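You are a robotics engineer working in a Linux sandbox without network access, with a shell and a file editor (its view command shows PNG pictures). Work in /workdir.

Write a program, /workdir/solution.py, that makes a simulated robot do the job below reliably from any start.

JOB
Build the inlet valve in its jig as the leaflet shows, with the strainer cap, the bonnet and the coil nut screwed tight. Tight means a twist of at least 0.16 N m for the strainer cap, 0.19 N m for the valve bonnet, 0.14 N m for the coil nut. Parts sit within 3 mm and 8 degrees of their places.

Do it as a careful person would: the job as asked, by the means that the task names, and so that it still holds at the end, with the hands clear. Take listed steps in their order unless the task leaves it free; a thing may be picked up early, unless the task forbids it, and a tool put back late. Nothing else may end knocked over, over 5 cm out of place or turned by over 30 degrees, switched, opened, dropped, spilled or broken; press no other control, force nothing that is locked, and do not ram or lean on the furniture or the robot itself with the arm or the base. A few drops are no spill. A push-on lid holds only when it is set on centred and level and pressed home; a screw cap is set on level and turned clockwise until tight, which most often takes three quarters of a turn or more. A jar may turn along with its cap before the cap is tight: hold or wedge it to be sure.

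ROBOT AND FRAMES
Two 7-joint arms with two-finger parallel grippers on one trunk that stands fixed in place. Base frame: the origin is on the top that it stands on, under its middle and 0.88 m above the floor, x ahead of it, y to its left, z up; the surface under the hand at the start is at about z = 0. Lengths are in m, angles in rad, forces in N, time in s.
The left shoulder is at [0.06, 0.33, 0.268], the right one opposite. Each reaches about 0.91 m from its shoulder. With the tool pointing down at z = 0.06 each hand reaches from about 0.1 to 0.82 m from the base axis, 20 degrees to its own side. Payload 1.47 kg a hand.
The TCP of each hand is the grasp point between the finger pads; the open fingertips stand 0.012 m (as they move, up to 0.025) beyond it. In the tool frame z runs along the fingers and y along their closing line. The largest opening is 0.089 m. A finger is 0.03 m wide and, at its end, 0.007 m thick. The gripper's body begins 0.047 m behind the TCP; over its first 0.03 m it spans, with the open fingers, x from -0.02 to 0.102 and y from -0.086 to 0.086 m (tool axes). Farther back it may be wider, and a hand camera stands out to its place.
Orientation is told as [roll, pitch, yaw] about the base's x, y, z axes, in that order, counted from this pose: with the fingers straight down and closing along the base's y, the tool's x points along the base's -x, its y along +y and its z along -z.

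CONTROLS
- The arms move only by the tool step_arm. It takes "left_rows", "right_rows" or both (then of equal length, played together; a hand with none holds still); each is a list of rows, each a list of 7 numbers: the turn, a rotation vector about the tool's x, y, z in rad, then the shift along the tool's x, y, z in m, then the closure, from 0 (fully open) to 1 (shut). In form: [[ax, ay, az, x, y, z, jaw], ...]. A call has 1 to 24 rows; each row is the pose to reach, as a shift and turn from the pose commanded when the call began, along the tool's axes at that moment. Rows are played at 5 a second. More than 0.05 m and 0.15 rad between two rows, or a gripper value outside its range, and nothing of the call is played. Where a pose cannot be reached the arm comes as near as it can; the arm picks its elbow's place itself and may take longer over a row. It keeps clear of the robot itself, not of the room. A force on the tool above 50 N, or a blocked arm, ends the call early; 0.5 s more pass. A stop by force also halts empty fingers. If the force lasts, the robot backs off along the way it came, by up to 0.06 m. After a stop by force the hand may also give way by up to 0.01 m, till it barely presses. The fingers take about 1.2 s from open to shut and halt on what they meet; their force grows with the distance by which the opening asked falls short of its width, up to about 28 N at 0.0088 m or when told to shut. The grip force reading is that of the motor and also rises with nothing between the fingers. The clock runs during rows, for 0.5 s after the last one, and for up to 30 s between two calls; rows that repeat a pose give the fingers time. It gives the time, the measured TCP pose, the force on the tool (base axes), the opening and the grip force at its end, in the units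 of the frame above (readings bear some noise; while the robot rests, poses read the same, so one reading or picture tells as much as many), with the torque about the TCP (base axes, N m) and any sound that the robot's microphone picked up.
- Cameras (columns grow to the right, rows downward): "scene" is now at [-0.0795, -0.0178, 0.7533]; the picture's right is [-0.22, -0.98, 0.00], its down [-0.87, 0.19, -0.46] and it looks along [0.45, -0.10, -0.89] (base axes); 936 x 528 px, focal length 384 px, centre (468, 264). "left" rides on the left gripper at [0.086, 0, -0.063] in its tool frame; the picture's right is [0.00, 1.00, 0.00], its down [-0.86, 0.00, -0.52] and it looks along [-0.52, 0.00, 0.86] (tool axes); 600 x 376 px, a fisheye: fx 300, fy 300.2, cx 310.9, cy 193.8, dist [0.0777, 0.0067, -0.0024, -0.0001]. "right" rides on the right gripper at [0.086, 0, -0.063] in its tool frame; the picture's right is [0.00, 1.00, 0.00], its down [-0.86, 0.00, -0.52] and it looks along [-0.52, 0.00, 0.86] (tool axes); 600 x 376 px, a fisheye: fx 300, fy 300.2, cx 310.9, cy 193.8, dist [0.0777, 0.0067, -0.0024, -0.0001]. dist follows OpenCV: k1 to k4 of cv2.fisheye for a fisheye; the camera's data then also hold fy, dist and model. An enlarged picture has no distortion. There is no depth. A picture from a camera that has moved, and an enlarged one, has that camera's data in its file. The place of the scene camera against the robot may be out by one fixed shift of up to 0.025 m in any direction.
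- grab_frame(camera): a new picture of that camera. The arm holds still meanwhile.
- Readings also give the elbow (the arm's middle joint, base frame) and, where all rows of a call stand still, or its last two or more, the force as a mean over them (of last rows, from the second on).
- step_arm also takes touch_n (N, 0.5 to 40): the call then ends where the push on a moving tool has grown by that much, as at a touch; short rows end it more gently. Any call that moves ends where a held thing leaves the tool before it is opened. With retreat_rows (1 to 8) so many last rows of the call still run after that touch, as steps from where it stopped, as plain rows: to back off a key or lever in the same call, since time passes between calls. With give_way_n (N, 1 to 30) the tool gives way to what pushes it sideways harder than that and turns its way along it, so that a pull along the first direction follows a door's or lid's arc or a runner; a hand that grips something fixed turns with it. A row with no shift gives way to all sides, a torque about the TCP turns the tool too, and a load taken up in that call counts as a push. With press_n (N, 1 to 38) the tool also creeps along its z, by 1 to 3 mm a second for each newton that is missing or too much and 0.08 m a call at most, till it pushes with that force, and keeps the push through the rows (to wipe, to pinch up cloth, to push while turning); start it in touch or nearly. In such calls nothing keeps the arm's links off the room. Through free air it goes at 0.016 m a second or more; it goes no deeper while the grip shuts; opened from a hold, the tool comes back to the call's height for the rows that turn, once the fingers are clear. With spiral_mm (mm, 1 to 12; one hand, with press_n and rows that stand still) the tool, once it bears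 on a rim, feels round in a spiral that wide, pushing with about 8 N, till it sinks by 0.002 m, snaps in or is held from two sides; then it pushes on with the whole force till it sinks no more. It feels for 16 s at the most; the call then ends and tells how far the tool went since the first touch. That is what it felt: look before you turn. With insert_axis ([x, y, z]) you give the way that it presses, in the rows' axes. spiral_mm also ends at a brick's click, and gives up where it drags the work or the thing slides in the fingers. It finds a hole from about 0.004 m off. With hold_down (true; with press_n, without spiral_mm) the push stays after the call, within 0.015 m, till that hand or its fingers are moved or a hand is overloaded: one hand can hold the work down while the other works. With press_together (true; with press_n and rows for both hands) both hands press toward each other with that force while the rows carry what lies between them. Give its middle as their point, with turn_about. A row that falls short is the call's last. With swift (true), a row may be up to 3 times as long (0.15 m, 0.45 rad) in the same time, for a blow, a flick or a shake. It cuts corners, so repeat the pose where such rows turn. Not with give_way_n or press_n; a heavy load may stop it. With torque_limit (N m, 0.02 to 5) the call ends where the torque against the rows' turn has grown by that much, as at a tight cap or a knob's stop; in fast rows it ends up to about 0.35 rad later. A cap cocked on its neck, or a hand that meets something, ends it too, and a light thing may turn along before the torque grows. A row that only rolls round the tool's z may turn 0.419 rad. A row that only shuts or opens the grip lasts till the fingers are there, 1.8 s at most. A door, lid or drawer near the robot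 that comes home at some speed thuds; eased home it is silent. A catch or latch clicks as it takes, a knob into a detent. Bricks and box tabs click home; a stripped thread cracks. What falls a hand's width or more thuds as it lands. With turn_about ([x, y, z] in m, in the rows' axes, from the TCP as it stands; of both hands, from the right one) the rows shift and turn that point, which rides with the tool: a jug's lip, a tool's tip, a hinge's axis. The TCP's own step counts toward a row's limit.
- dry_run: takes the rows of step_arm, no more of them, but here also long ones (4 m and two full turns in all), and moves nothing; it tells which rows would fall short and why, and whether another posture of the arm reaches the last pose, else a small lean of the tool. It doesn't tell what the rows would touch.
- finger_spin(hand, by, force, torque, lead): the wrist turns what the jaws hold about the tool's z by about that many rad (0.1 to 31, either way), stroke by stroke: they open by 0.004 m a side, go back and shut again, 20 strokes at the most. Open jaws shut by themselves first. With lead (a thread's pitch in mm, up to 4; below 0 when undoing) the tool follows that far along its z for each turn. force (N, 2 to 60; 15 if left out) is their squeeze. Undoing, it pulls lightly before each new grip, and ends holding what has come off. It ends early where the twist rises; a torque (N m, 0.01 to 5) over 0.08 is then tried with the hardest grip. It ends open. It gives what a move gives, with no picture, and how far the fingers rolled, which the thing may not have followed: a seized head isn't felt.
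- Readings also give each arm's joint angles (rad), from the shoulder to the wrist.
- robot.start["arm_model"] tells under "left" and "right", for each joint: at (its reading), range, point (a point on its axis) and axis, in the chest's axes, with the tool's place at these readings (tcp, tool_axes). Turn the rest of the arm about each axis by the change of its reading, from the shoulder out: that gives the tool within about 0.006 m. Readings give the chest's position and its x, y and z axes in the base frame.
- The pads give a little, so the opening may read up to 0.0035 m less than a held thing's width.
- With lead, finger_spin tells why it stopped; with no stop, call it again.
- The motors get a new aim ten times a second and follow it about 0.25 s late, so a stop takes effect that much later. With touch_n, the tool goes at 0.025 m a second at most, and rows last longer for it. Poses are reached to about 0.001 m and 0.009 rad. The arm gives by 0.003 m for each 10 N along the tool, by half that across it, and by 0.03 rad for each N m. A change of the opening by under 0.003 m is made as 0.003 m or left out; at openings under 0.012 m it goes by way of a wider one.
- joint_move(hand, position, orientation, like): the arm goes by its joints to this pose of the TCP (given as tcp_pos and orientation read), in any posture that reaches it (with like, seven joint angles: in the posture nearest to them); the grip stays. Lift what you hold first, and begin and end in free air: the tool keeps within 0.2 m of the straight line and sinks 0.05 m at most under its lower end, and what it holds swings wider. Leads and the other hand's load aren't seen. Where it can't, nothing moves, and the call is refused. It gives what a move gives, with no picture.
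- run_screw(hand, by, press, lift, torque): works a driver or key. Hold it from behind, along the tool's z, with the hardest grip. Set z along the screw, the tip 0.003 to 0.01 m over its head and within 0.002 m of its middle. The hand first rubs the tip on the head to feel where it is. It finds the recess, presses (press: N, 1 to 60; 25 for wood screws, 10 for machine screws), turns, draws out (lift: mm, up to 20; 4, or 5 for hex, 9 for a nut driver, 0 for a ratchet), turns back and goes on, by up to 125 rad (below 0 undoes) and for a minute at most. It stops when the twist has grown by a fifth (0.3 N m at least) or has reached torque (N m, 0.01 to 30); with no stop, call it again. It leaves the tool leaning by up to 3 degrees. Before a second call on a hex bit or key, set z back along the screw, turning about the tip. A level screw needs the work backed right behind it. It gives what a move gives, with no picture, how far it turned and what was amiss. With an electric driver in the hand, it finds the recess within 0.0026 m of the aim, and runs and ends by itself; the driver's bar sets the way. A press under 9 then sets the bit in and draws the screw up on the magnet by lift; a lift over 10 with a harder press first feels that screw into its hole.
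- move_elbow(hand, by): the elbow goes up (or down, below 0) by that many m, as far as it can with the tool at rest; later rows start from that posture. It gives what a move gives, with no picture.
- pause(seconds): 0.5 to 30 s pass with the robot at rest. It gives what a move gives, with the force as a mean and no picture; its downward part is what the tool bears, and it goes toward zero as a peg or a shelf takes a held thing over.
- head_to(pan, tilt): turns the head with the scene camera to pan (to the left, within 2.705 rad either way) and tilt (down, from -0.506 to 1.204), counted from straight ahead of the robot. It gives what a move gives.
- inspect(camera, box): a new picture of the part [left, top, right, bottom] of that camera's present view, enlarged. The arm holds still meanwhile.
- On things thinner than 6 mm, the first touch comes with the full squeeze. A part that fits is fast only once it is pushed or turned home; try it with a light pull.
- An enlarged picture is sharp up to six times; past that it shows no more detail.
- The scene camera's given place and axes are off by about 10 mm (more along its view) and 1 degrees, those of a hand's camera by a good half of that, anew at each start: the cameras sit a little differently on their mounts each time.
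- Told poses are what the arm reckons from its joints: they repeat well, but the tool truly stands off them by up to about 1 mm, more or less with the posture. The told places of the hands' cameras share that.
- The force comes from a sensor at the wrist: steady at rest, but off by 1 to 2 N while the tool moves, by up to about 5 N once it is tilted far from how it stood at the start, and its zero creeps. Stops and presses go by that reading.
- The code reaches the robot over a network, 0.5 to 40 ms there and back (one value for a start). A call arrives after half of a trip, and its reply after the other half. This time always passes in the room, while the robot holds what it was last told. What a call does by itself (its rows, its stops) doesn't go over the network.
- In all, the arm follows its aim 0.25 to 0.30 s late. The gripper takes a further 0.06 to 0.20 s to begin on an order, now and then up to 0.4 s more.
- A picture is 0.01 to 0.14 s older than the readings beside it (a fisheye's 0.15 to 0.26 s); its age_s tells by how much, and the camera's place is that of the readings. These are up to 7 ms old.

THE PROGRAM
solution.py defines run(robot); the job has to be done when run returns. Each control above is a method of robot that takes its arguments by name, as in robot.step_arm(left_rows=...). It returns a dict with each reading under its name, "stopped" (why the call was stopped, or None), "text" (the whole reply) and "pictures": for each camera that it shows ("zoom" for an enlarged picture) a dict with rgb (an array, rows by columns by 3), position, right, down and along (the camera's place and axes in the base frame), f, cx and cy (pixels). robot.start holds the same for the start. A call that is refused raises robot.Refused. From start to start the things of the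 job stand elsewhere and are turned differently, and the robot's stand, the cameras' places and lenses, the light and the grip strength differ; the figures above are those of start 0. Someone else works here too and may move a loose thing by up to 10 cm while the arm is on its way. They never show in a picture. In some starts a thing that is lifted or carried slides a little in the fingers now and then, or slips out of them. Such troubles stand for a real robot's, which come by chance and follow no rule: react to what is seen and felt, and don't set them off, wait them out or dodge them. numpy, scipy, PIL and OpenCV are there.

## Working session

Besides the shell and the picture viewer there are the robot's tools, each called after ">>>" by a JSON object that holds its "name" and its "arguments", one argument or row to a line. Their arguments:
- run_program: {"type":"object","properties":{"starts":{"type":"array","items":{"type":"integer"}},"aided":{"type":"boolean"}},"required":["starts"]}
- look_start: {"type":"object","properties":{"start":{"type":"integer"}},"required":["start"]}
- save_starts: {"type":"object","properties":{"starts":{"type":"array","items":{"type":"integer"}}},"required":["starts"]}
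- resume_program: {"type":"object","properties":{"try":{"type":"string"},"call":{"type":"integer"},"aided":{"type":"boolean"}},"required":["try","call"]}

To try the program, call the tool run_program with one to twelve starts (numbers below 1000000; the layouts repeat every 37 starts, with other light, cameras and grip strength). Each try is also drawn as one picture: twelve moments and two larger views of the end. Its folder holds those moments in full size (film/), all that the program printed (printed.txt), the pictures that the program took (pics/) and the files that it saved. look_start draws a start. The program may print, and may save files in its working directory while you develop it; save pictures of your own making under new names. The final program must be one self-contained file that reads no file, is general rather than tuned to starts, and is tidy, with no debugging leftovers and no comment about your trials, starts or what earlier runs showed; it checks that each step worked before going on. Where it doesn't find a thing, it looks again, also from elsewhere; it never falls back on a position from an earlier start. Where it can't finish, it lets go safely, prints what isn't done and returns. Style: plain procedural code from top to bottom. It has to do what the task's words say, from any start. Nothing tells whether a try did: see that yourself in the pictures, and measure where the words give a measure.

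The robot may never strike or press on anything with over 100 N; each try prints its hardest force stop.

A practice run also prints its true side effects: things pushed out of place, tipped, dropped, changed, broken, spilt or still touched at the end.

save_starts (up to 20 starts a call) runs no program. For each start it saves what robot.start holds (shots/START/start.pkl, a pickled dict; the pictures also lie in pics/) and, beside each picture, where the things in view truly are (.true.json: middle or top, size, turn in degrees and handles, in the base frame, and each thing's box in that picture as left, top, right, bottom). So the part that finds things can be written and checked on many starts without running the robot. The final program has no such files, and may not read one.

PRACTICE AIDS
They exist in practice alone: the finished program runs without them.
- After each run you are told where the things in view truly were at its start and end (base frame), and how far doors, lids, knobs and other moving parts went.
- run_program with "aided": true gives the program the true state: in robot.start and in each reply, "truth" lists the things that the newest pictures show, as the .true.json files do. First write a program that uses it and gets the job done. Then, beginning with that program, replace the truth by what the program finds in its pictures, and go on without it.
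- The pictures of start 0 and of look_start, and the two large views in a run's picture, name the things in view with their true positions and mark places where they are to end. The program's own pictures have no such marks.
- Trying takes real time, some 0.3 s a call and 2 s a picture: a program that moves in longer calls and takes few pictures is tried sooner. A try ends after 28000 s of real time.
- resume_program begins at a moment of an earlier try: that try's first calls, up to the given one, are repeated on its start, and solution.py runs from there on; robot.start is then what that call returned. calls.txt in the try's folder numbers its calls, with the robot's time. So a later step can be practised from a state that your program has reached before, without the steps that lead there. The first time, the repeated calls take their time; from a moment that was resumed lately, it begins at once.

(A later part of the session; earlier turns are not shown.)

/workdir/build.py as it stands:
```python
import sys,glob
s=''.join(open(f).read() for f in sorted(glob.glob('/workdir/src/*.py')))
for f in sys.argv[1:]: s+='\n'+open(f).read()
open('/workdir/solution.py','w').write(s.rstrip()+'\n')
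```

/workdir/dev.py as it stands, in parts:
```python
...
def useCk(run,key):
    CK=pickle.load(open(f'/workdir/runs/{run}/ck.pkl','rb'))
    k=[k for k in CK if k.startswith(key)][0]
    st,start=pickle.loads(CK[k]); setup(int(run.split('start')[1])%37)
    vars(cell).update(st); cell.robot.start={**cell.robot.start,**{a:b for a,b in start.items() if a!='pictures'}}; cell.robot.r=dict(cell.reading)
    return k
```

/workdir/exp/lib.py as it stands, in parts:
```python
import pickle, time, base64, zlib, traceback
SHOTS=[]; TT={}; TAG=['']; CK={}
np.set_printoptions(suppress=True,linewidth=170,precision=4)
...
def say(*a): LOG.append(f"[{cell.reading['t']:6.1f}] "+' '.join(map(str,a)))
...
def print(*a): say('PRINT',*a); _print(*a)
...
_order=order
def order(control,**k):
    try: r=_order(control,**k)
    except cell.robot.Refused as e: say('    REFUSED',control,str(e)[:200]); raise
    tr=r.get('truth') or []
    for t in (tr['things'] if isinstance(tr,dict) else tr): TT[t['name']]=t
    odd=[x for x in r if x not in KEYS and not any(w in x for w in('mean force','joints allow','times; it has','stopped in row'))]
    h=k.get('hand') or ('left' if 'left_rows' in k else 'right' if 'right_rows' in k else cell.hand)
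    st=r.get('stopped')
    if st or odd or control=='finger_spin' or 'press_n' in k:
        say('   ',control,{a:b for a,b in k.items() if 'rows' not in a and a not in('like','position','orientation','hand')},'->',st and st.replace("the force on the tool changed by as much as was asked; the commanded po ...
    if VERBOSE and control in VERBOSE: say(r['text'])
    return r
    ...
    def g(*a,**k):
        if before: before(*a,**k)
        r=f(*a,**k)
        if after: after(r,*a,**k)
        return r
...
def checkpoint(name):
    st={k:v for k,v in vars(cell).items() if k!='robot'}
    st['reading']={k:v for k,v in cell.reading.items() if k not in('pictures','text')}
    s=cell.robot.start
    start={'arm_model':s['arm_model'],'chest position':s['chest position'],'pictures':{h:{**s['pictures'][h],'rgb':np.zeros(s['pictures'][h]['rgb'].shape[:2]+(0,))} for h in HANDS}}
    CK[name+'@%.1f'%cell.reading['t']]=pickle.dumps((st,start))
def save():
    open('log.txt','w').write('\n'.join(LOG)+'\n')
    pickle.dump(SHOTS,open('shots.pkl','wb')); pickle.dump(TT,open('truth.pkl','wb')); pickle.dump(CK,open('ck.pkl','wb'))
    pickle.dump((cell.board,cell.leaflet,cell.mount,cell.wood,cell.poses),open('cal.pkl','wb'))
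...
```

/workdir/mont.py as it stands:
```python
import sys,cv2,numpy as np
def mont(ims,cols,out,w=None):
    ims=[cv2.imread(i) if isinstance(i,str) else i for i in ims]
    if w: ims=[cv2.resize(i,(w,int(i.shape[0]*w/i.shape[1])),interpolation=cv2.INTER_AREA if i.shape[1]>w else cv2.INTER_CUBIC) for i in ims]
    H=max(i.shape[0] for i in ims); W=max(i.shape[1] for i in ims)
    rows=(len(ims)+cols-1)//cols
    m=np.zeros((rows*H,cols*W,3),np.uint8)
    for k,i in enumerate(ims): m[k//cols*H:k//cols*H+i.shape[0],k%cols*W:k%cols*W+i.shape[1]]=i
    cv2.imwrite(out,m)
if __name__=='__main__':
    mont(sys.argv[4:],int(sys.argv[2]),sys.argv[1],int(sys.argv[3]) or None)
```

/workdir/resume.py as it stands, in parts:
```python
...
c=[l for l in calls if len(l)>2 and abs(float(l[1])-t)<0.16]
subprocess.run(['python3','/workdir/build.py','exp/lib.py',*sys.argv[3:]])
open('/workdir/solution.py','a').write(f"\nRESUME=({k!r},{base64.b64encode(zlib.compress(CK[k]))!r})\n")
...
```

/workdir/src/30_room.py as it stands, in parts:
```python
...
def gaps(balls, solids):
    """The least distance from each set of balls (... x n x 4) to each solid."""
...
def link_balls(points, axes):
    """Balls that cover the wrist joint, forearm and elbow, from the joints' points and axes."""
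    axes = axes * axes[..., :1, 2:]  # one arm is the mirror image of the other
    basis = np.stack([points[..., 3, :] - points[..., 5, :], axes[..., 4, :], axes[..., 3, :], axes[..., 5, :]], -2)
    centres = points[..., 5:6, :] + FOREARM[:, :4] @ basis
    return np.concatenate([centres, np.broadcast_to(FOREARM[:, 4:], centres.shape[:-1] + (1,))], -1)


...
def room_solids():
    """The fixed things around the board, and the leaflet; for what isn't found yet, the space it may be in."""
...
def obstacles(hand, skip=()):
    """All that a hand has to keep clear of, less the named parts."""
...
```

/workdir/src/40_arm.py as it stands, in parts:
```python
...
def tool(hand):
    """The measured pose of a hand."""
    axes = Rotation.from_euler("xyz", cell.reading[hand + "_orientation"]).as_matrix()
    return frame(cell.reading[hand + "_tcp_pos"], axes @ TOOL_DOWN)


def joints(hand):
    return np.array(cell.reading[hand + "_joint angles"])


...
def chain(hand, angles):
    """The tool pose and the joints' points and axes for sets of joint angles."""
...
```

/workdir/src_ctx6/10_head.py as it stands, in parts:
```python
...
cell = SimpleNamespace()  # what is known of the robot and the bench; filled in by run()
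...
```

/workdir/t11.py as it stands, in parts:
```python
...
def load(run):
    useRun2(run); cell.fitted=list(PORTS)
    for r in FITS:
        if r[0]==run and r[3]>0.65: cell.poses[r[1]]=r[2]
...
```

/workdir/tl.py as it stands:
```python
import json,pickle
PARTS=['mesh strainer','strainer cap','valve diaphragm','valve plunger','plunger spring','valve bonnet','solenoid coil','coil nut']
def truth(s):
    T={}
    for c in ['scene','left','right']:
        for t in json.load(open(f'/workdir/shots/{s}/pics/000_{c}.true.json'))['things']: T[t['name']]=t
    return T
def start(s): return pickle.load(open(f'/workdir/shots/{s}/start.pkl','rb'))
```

```bash
cd /workdir && python3 - <<'E'
s=open('exp/lib.py').read()
s=s.replace("""    try: r=_order(control,**k)
    except cell.robot.Refused as e: say('    REFUSED',control,str(e)[:200]); raise
""","""    q0=joints(k['hand']) if control=='joint_move' else None
    try: r=_order(control,**k)
    except cell.robot.Refused as e:
        say('    REFUSED',control,str(e)[:60],q0,np.round(k.get('like',[]),2)); JM.append((cell.reading['t'],k.get('hand'),q0,k.get('like'),None)); raise
    if q0 is not None:
        q1=joints(k['hand']); JM.append((cell.reading['t'],k['hand'],q0,k['like'],q1))
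        if np.abs(q1-k['like']).max()>0.2: say('    POSTURE',k['hand'],q0.round(2),'like',np.round(k['like'],2),'got',q1.round(2))
""")
s=s.replace("SHOTS=[];","JM=[]; SHOTS=[];").replace("def save():\n","def save():\n    checkpoint('end'); pickle.dump(JM,open('jm.pkl','wb'))\n")
open('exp/lib.py','w').write(s)
E
python3 build.py exp/lib.py
cat > t31.py <<'E'
from dev import *
CK=pickle.load(open('runs/034_start1123/ck.pkl','rb')); print([k for k in CK][:8])
print(useCk('034_start1123','recover strainer cap@838'))
h='right'; q=joints(h); print(q,tool(h)[:3,3],tool(h)[:3,2]); P,pts,ax=chain(h,q); print(pts.round(3))
sol=obstacles(h); g=gaps(link_balls(pts,ax),sol); i=g.argsort()[:4]; print(i,g[i], len(room_solids()))
print(link_balls(pts,ax).round(3))
E
python3 t31.py
```

```text
['mesh strainer@223.4', 'insert mesh strainer@237.9', 'recover mesh strainer@244.6', 'insert mesh strainer@289.7', 'strainer cap@317.1', 'insert strainer cap@332.6', 'recover strainer cap@339.2', 'recover strainer cap@687.1']
recover strainer cap@838.6
[ 2.354 -0.972 -0.026  2.608  2.531 -1.117 -1.998] [ 0.0546 -0.1119  0.3175] [ 0.0886  0.6259 -0.7749]
[[ 0.06  -0.33   0.268]
 [ 0.06  -0.33   0.268]
 [ 0.231 -0.502  0.433]
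 [ 0.211 -0.48   0.477]
 [-0.029 -0.23   0.532]
 [-0.029 -0.23   0.532]
 [ 0.041 -0.206  0.433]]
[ 8 10  9 16] [0.004  0.0358 0.0363 0.0382] 22
[[-0.012 -0.211  0.548  0.05 ]
 [-0.035 -0.236  0.526  0.05 ]
 [-0.058 -0.26   0.504  0.05 ]
 [-0.022 -0.294  0.508  0.05 ]
 [ 0.022 -0.32   0.52   0.052]
 [ 0.065 -0.333  0.538  0.054]
 [ 0.103 -0.366  0.544  0.054]
 [ 0.144 -0.409  0.548  0.058]
 [ 0.191 -0.378  0.547  0.058]
 [ 0.247 -0.445  0.476  0.07 ]
 [ 0.197 -0.494  0.477  0.07 ]]
```

>>> {"name": "run_program", "arguments": {
  "starts": [1131],
  "aided": true
}}

```text
start 1131: the program ran to its end; ended at 1340 s after 608 calls; force stops 0; side effects: none; picture: runs/035_start1131/film.png
truly, at the start (base frame, m): mesh strainer middle [0.352, -0.169, 0.03], turned -53.0 degrees; valve diaphragm middle [0.353, -0.263, 0.022], turned 40.0 degrees; valve plunger middle [0.194, 0.063, 0.033], turned -29.0 degrees; plunger spring middle [0.196, -0.182, 0.02], turned -174.0 degrees; solenoid coil middle [0.166, -0.03, 0.03], turned 54.0 degrees; strainer cap middle [0.405, -0.146, 0.024], turned 123.0 degrees; valve bonnet middle [0.418, -0.338, 0.029], turned 1.0 degrees; coil nut middle [0.17, -0.345, 0.019], turned 172.0 degrees; humidity dial middle [0.315, -0.485, 0.348], turned to 0.0 degrees (shut 0.0, open 270.0); power switch middle [0.314, -0.445, 0.246], turned to 0.0 degrees (shut 0.0, open 70.0); blower switch middle [0.314, -0.525, 0.246], turned to 0.0 degrees (shut 0.0, open 70.0); valve leaflet middle [0.622, -0.191, 0.133], turned -93.0 degrees; water valve lever middle [0.206, -0.475, 0.065], turned to 0.0 degrees (shut 0.0, open 90.0); valve kit board middle [0.3, -0.12, 0.015], turned -90.0 degrees; inlet valve body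 middle [0.265, -0.119, 0.03], turned -90.0 degrees; humidifier door middle [0.268, -0.788, 0.297], turned to 0.1 degrees (shut 0.0, open 112.0)
truly, at the end (base frame, m): mesh strainer middle [0.265, -0.08, 0.04], turned -29.0 degrees; valve diaphragm middle [0.266, -0.147, 0.046], turned 64.0 degrees; valve plunger middle [0.266, -0.147, 0.061], turned -54.0 degrees; plunger spring middle [0.266, -0.147, 0.082], turned -176.0 degrees; solenoid coil middle [0.269, -0.147, 0.08], turned -89.0 degrees; strainer cap middle [0.265, -0.08, 0.052], turned 146.0 degrees; valve bonnet middle [0.265, -0.148, 0.076], turned 80.0 degrees; coil nut middle [0.265, -0.148, 0.106], turned -120.0 degrees; water panel carton middle [0.323, 0.338, 0.082], turned -90.0 degrees; humidity dial middle [0.315, -0.485, 0.348], turned to 0.0 degrees (shut 0.0, open 270.0); new pad frame middle [0.392, 0.421, 0.029], turned -92.0 degrees; power switch middle [0.314, -0.445, 0.246], turned to 0.0 degrees (shut 0.0, open 70.0); blower switch middle [0.314, -0.525, 0.246], turned to 0.0 degrees (shut 0.0, open 70.0)
truly, parts that move: humidity dial turns from 0 (shut) to 270 (open) degrees: 0 at the start, 0 to 0 on the way, 0 at the end; power switch turns from 0 (shut) to 70 (open) degrees: 0 at the start, 0 to 0 on the way, 0 at the end; blower switch turns from 0 (shut) to 70 (open) degrees: 0 at the start, 0 to 0 on the way, 0 at the end; water valve lever turns from 0 (shut) to 90 (open) degrees: 0 at the start, 0 to 0 on the way, 0 at the end; humidifier door turns from 0 (shut) to 112 (open) degrees: 0.1 at the start, 0.1 to 0.1 on the way, 0.1 at the end
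Trouble: the fingers don't get down to the coil nut.
Trouble: the fingers don't get down to the coil nut.
Trouble: the fingers don't get down to the coil nut.
Trouble: the fingers don't get down to the coil nut.
real 1404 cpu 99 MB 458
```

```bash
cd /workdir; grep "POSTURE\|REFUSED" runs/035_start1131/log.txt | sed 's/  */ /g' | cut -c1-220; sed -n '/===== coil nut/,$p' runs/035_start1131/log.txt | sed 's/  */ /g' | cut -c1-200 | head -40
```

```text
[ 96.0] REFUSED joint_move it found no way there; nothing moved [ 0.36 -0.873 0.031 2.676 -0.213 1.115 1.129] [ 0.61 -0.66 0.04 3.02 -0.25 1.26 2.74]
[ 97.7] REFUSED joint_move it found no way there; nothing moved [ 0.483 -0.77 0.038 2.852 -0.234 1.187 1.932] [ 0.61 -0.66 0.04 3.02 -0.25 1.26 2.74]
[ 98.9] REFUSED joint_move it found no way there; nothing moved [ 0.538 -0.719 0.049 2.939 -0.239 1.225 2.332] [ 0.61 -0.66 0.04 3.02 -0.25 1.26 2.74]
[ 100.0] REFUSED joint_move it found no way there; nothing moved [ 0.583 -0.688 0.037 2.978 -0.253 1.248 2.545] [ 0.61 -0.66 0.04 3.02 -0.25 1.26 2.74]
[ 109.5] REFUSED joint_move it found no way there; nothing moved [ 0.621 -0.796 0.213 3.063 -0.29 0.876 2.011] [ 0.61 -0.66 0.04 3.02 -0.25 1.26 2.74]
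[ 110.7] REFUSED joint_move it found no way there; nothing moved [ 0.586 -0.735 0.162 3.046 -0.246 1.063 2.354] [ 0.61 -0.66 0.04 3.02 -0.25 1.26 2.74]
[ 205.2] POSTURE right [ 0.52 -0.29 -0.02 2.69 -0. 0.74 -2.23] like [ 1.23 -0.02 -0. 2.41 -0. 0.76 2.41] got [ 0.97 -0.02 0.26 2.4 0. 0.76 2.41]
[ 209.0] POSTURE right [ 0.97 -0.02 0.26 2.4 0. 0.76 2.41] like [ 1.24 -0.01 -0. 2.39 -0. 0.76 0.84] got [ 0.96 -0. 0.28 2.38 0. 0.77 0.84]
[ 212.9] POSTURE right [ 0.96 -0. 0.28 2.38 0. 0.77 0.84] like [ 1.25 -0.01 -0. 2.39 -0. 0.76 -0.71] got [ 0.94 -0.01 0.3 2.39 0. 0.76 -0.72]
[ 651.6] POSTURE left [ 0.01 -0.48 0.05 1.99 -0.18 1.85 2.37] like [ 0.63 0.06 -0. 1.8 -0.41 1.35 0.43] got [ 0.42 0.06 0.22 1.8 -0.42 1.35 0.44]
[1004.1] REFUSED joint_move it found no way there; nothing moved [ 0.234 -0.859 0.049 2.691 -0.175 1.087 1.183] [ 0.61 -0.66 0.04 3.02 -0.26 1.26 2.74]
[1005.8] REFUSED joint_move it found no way there; nothing moved [ 0.414 -0.759 0.052 2.855 -0.211 1.176 1.957] [ 0.61 -0.66 0.04 3.02 -0.26 1.26 2.74]
[1007.0] REFUSED joint_move it found no way there; nothing moved [ 0.508 -0.709 0.045 2.937 -0.234 1.22 2.342] [ 0.61 -0.66 0.04 3.02 -0.26 1.26 2.74]
[1011.7] POSTURE right [ 0.62 -1.03 0.19 2.43 -0.16 1.62 1.48] like [ 0.77 -1.35 0.33 1.93 -0.1 2.02 0.65] got [ 1.47 -1.07 0.42 1.89 -0.37 2.18 1.26]
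[1026.3] REFUSED joint_move it found no way there; nothing moved [-0.375 -1.41 0.332 3.067 0.665 1.625 0.136] [-0.34 -1.92 0.67 3.06 1.23 2.01 -0.06]
[1026.3] REFUSED joint_move it found no way there; nothing moved [-0.375 -1.41 0.332 3.067 0.665 1.625 0.136] [-0.36 -1.67 0.5 3.06 0.95 1.82 0.04]
[1052.7] REFUSED joint_move it found no way there; nothing moved [ 0.36 -0.876 0.031 2.677 -0.215 1.119 1.133] [ 0.61 -0.67 0.04 3.02 -0.26 1.27 2.74]
[1054.3] REFUSED joint_move it found no way there; nothing moved [ 0.48 -0.773 0.04 2.85 -0.232 1.194 1.934] [ 0.61 -0.67 0.04 3.02 -0.26 1.27 2.74]
[1055.6] REFUSED joint_move it found no way there; nothing moved [ 0.541 -0.724 0.04 2.939 -0.243 1.229 2.33 ] [ 0.61 -0.67 0.04 3.02 -0.26 1.27 2.74]
[1056.6] REFUSED joint_move it found no way there; nothing moved [ 0.585 -0.698 0.033 2.983 -0.255 1.251 2.536] [ 0.61 -0.67 0.04 3.02 -0.26 1.27 2.74]
[ 912.9] ===== coil nut
[ 912.9] pick left coil nut pitch -30 w 28.0 cost 1.11 [1.2 0.8 0.1 1.2 0.5 1.1 1.4]
[ 923.2] sight coil nut True moved [-0.5807 -0.3368 0. ] truth [ 170. -345. 19.] tilt 0
[ 925.7] step_arm {'touch_n': 5} -> None {'left hand out of reach, approached as far as the arm can': "row 9 (row 9: the arm would meet the robot's body; short by 0.003 m and 0.0 rad)"} xyz [ 176.6 -3
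[ 926.6] step_arm {'touch_n': 5} -> None {'left hand out of reach, approached as far as the arm can': "row 2 (row 2: the arm would meet the robot's body; short by 0.005 m and 0.0 rad)"} xyz [ 176.9 -3
[ 926.6] PRINT Trouble: the fingers don't get down to the coil nut.
[ 948.5] measure coil nut (169.7,-345.0,19.0) tilt 0.0 az -90 truth [ 170. -345. 19.] tilt 0
[ 948.5] pick left coil nut pitch -30 w 28.0 cost 1.11 [1.2 0.7 0.1 1.5 0.6 0.8 1.6]
[ 955.7] sight coil nut True moved [ 0.3032 -0.3315 0. ] truth [ 170. -345. 19.] tilt 0
[ 957.4] step_arm {'touch_n': 5} -> None {'left hand out of reach, approached as far as the arm can': "row 5 (row 5: the arm would meet the robot's body; short by 0.006 m and 0.0 rad)"} xyz [ 179.6 -3
[ 958.4] step_arm {'touch_n': 5} -> None {'left hand out of reach, approached as far as the arm can': "row 2 (row 2: the arm would meet the robot's body; short by 0.006 m and 0.0 rad)"} xyz [ 179.6 -3
[ 958.4] PRINT Trouble: the fingers don't get down to the coil nut.
[ 977.3] measure coil nut (169.9,-345.0,19.0) tilt 0.0 az -90 truth [ 170. -345. 19.] tilt 0
[ 977.3] pick right coil nut pitch -30 w 28.0 cost 1.18 [ 0.1 -0.6 0. 2.9 -0.1 1.4 -0.2]
[ 990.9] sight coil nut True moved [ 0.4482 -0.2477 0. ] truth [ 170. -345. 19.] tilt 0
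[ 993.6] step_arm {'touch_n': 5} -> None {'right hand out of reach, approached as far as the arm can': "row 10 (row 10: the arm would meet the robot's body; short by 0.007 m and 0.0 rad)"} xyz [ 176.9
[ 994.6] step_arm {'touch_n': 5} -> None {'right hand out of reach, approached as far as the arm can': "row 2 (row 2: the arm would meet the robot's body; short by 0.005 m and 0.0 rad)"} xyz [ 177.3 -
[ 994.6] PRINT Trouble: the fingers don't get down to the coil nut.
[1004.1] REFUSED joint_move it found no way there; nothing moved [ 0.234 -0.859 0.049 2.691 -0.175 1.087 1.183] [ 0.61 -0.66 0.04 3.02 -0.26 1.26 2.74]
[1005.8] REFUSED joint_move it found no way there; nothing moved [ 0.414 -0.759 0.052 2.855 -0.211 1.176 1.957] [ 0.61 -0.66 0.04 3.02 -0.26 1.26 2.74]
[1007.0] REFUSED joint_move it found no way there; nothing moved [ 0.508 -0.709 0.045 2.937 -0.234 1.22 2.342] [ 0.61 -0.66 0.04 3.02 -0.26 1.26 2.74]
[1011.7] POSTURE right [ 0.62 -1.03 0.19 2.43 -0.16 1.62 1.48] like [ 0.77 -1.35 0.33 1.93 -0.1 2.02 0.65] got [ 1.47 -1.07 0.42 1.89 -0.37 2.18 1.26]
[1026.3] REFUSED joint_move it found no way there; nothing moved [-0.375 -1.41 0.332 3.067 0.665 1.625 0.136] [-0.34 -1.92 0.67 3.06 1.23 2.01 -0.06]
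[1026.3] REFUSED joint_move it found no way there; nothing moved [-0.375 -1.41 0.332 3.067 0.665 1.625 0.136] [-0.36 -1.67 0.5 3.06 0.95 1.82 0.04]
[1032.0] measure coil nut (170.0,-345.0,19.0) tilt 0.0 az -90 truth [ 170. -345. 19.] tilt 0
[1032.0] pick right coil nut pitch -30 w 28.0 cost 1.14 [ 1. -0.9 -0.6 2.9 -0.5 1.6 0. ]
[1041.7] sight coil nut True moved [ 0.078 -0.4161 0. ] truth [ 170. -345. 19.] tilt 0
[1043.4] step_arm {'touch_n': 5} -> None {'right hand out of reach, approached as far as the arm can': "row 5 (row 5: the arm would meet the robot's body; short by 0.006 m and 0.0 rad)"} xyz [ 179.4 -
[1044.3] step_arm {'touch_n': 5} -> None {'right hand out of reach, approached as far as the arm can': "row 2 (row 2: the arm would meet the robot's body; short by 0.006 m and 0.0 rad)"} xyz [ 179.5 -
[1044.3] PRINT Trouble: the fingers don't get down to the coil nut.
[1052.7] REFUSED joint_move it found no way there; nothing moved [ 0.36 -0.876 0.031 2.677 -0.215 1.119 1.133] [ 0.61 -0.67 0.04 3.02 -0.26 1.27 2.74]
[1054.3] REFUSED joint_move it found no way there; nothing moved [ 0.48 -0.773 0.04 2.85 -0.232 1.194 1.934] [ 0.61 -0.67 0.04 3.02 -0.26 1.27 2.74]
[1055.6] REFUSED joint_move it found no way there; nothing moved [ 0.541 -0.724 0.04 2.939 -0.243 1.229 2.33 ] [ 0.61 -0.67 0.04 3.02 -0.26 1.27 2.74]
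[1056.6] REFUSED joint_move it found no way there; nothing moved [ 0.585 -0.698 0.033 2.983 -0.255 1.251 2.536] [ 0.61 -0.67 0.04 3.02 -0.26 1.27 2.74]
[1066.0] measure coil nut (169.8,-345.1,19.0) tilt 0.0 az -90 truth [ 170. -345. 19.] tilt 0
[1066.0] pick right coil nut pitch 60 w 28.0 cost 1.64 [ 1.7 0.6 -1.4 2.5 0.2 1.6 2.6]
[1086.5] sight coil nut True moved [ 0.1711 -0.2307 0. ] truth [ 170. -345. 19.] tilt 0
[1094.0] picked w 27.2 grip 28.3 held [-13.0098 0. 22.8614] F [0.4, -2.0, -1.1]
[1096.3] set_down (370.2,-239.9,19.0) tilt 0.0 az -23
[1101.5] in hand dx 0.2 dz -0.1 swing 0.7 score 1.00 1.01 
```

```bash
cd /workdir && cat > t32.py <<'E'
import pickle,sys,numpy as np
np.set_printoptions(suppress=True,linewidth=200,precision=2)
J=pickle.load(open(f'runs/{sys.argv[1]}/jm.pkl','rb'))
d=np.array([np.abs(j[4]-j[3]).max() for j in J if j[4] is not None]); print(len(d),np.percentile(d,[50,90,99,100]))
for t,h,q0,l,q1 in J:
    if float(sys.argv[2])<=t<=float(sys.argv[3]): print(round(t,1),h,q0,np.array(l),q1 if q1 is None else q1-l)
E
python3 t32.py 035_start1131 92 135
```

```text
201 [0.02 0.06 0.28 0.71]
96.0 right [ 0.31 -0.91  0.02  3.05 -0.12  1.27 -0.41] [ 0.36 -0.87  0.04  2.68 -0.21  1.12  1.13] [ 0.   -0.   -0.01 -0.   -0.   -0.   -0.  ]
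96.0 right [ 0.36 -0.87  0.03  2.68 -0.21  1.11  1.13] [ 0.61 -0.66  0.04  3.02 -0.25  1.26  2.74] None
97.7 right [ 0.36 -0.87  0.03  2.68 -0.21  1.11  1.13] [ 0.49 -0.77  0.04  2.85 -0.23  1.19  1.93] [-0. -0.  0.  0. -0. -0. -0.]
97.7 right [ 0.48 -0.77  0.04  2.85 -0.23  1.19  1.93] [ 0.61 -0.66  0.04  3.02 -0.25  1.26  2.74] None
98.9 right [ 0.48 -0.77  0.04  2.85 -0.23  1.19  1.93] [ 0.55 -0.72  0.04  2.94 -0.24  1.23  2.33] [-0.01 -0.    0.01  0.    0.01 -0.   -0.  ]
98.9 right [ 0.54 -0.72  0.05  2.94 -0.24  1.23  2.33] [ 0.61 -0.66  0.04  3.02 -0.25  1.26  2.74] None
100.0 right [ 0.54 -0.72  0.05  2.94 -0.24  1.23  2.33] [ 0.57 -0.69  0.05  2.98 -0.25  1.24  2.53] [ 0.01  0.   -0.01 -0.   -0.01  0.    0.01]
100.0 right [ 0.58 -0.69  0.04  2.98 -0.25  1.25  2.54] [ 0.61 -0.66  0.04  3.02 -0.25  1.26  2.74] None
102.2 right [ 0.58 -0.69  0.04  2.98 -0.25  1.25  2.54] [ 0.2  -0.83  0.22  2.7  -0.19  1.14  1.27] [-0.02 -0.01  0.01  0.    0.02 -0.   -0.01]
104.4 right [ 0.19 -0.84  0.23  2.7  -0.18  1.13  1.26] [-0.07 -0.82  0.    3.05 -0.02  1.21 -0.06] [ 0.01 -0.   -0.    0.   -0.   -0.    0.  ]
109.5 right [-0.06 -0.82  0.    3.05 -0.02  1.21 -0.05] [ 0.63 -0.79  0.21  3.06 -0.29  0.88  2.01] [-0.   -0.    0.01  0.    0.   -0.01 -0.  ]
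109.5 right [ 0.62 -0.8   0.21  3.06 -0.29  0.88  2.01] [ 0.61 -0.66  0.04  3.02 -0.25  1.26  2.74] None
110.7 right [ 0.62 -0.8   0.21  3.06 -0.29  0.88  2.01] [ 0.62 -0.73  0.13  3.04 -0.27  1.07  2.37] [-0.03 -0.01  0.03  0.    0.03 -0.01 -0.02]
110.7 right [ 0.59 -0.73  0.16  3.05 -0.25  1.06  2.35] [ 0.61 -0.66  0.04  3.02 -0.25  1.26  2.74] None
113.0 right [ 0.59 -0.73  0.16  3.05 -0.25  1.06  2.35] [ 0.74 -0.25  0.04  2.79 -0.28  1.37  2.91] [-0.    0.01  0.   -0.    0.    0.   -0.  ]
118.2 right [ 0.73 -0.24  0.04  2.79 -0.28  1.37  2.9 ] [ 0.34 -0.42  0.02  2.44 -0.14  0.87  2.77] [ 0.01 -0.   -0.01  0.   -0.01  0.    0.01]
120.2 right [ 0.35 -0.42  0.01  2.44 -0.15  0.87  2.78] [ 0.22 -0.4  -0.    2.81 -0.    0.73  2.97] [ 0.02  0.   -0.03 -0.   -0.01 -0.    0.  ]
124.0 right [ 0.24 -0.39 -0.03  2.81 -0.01  0.73  2.97] [ 0.21 -0.37 -0.    2.79 -0.    0.73  1.39] [-0.01 -0.    0.01 -0.    0.01 -0.   -0.  ]
128.0 right [ 0.2  -0.38  0.01  2.79  0.01  0.73  1.39] [ 0.23 -0.37 -0.    2.78 -0.    0.72 -0.16] [ 0.02 -0.   -0.02  0.   -0.01 -0.    0.01]
133.4 right [ 0.25 -0.37 -0.02  2.78 -0.01  0.72 -0.15] [ 0.16 -0.13  0.05  2.56 -0.4   0.82 -1.08] [ 0.06 -0.   -0.06 -0.   -0.01  0.01  0.01]
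```

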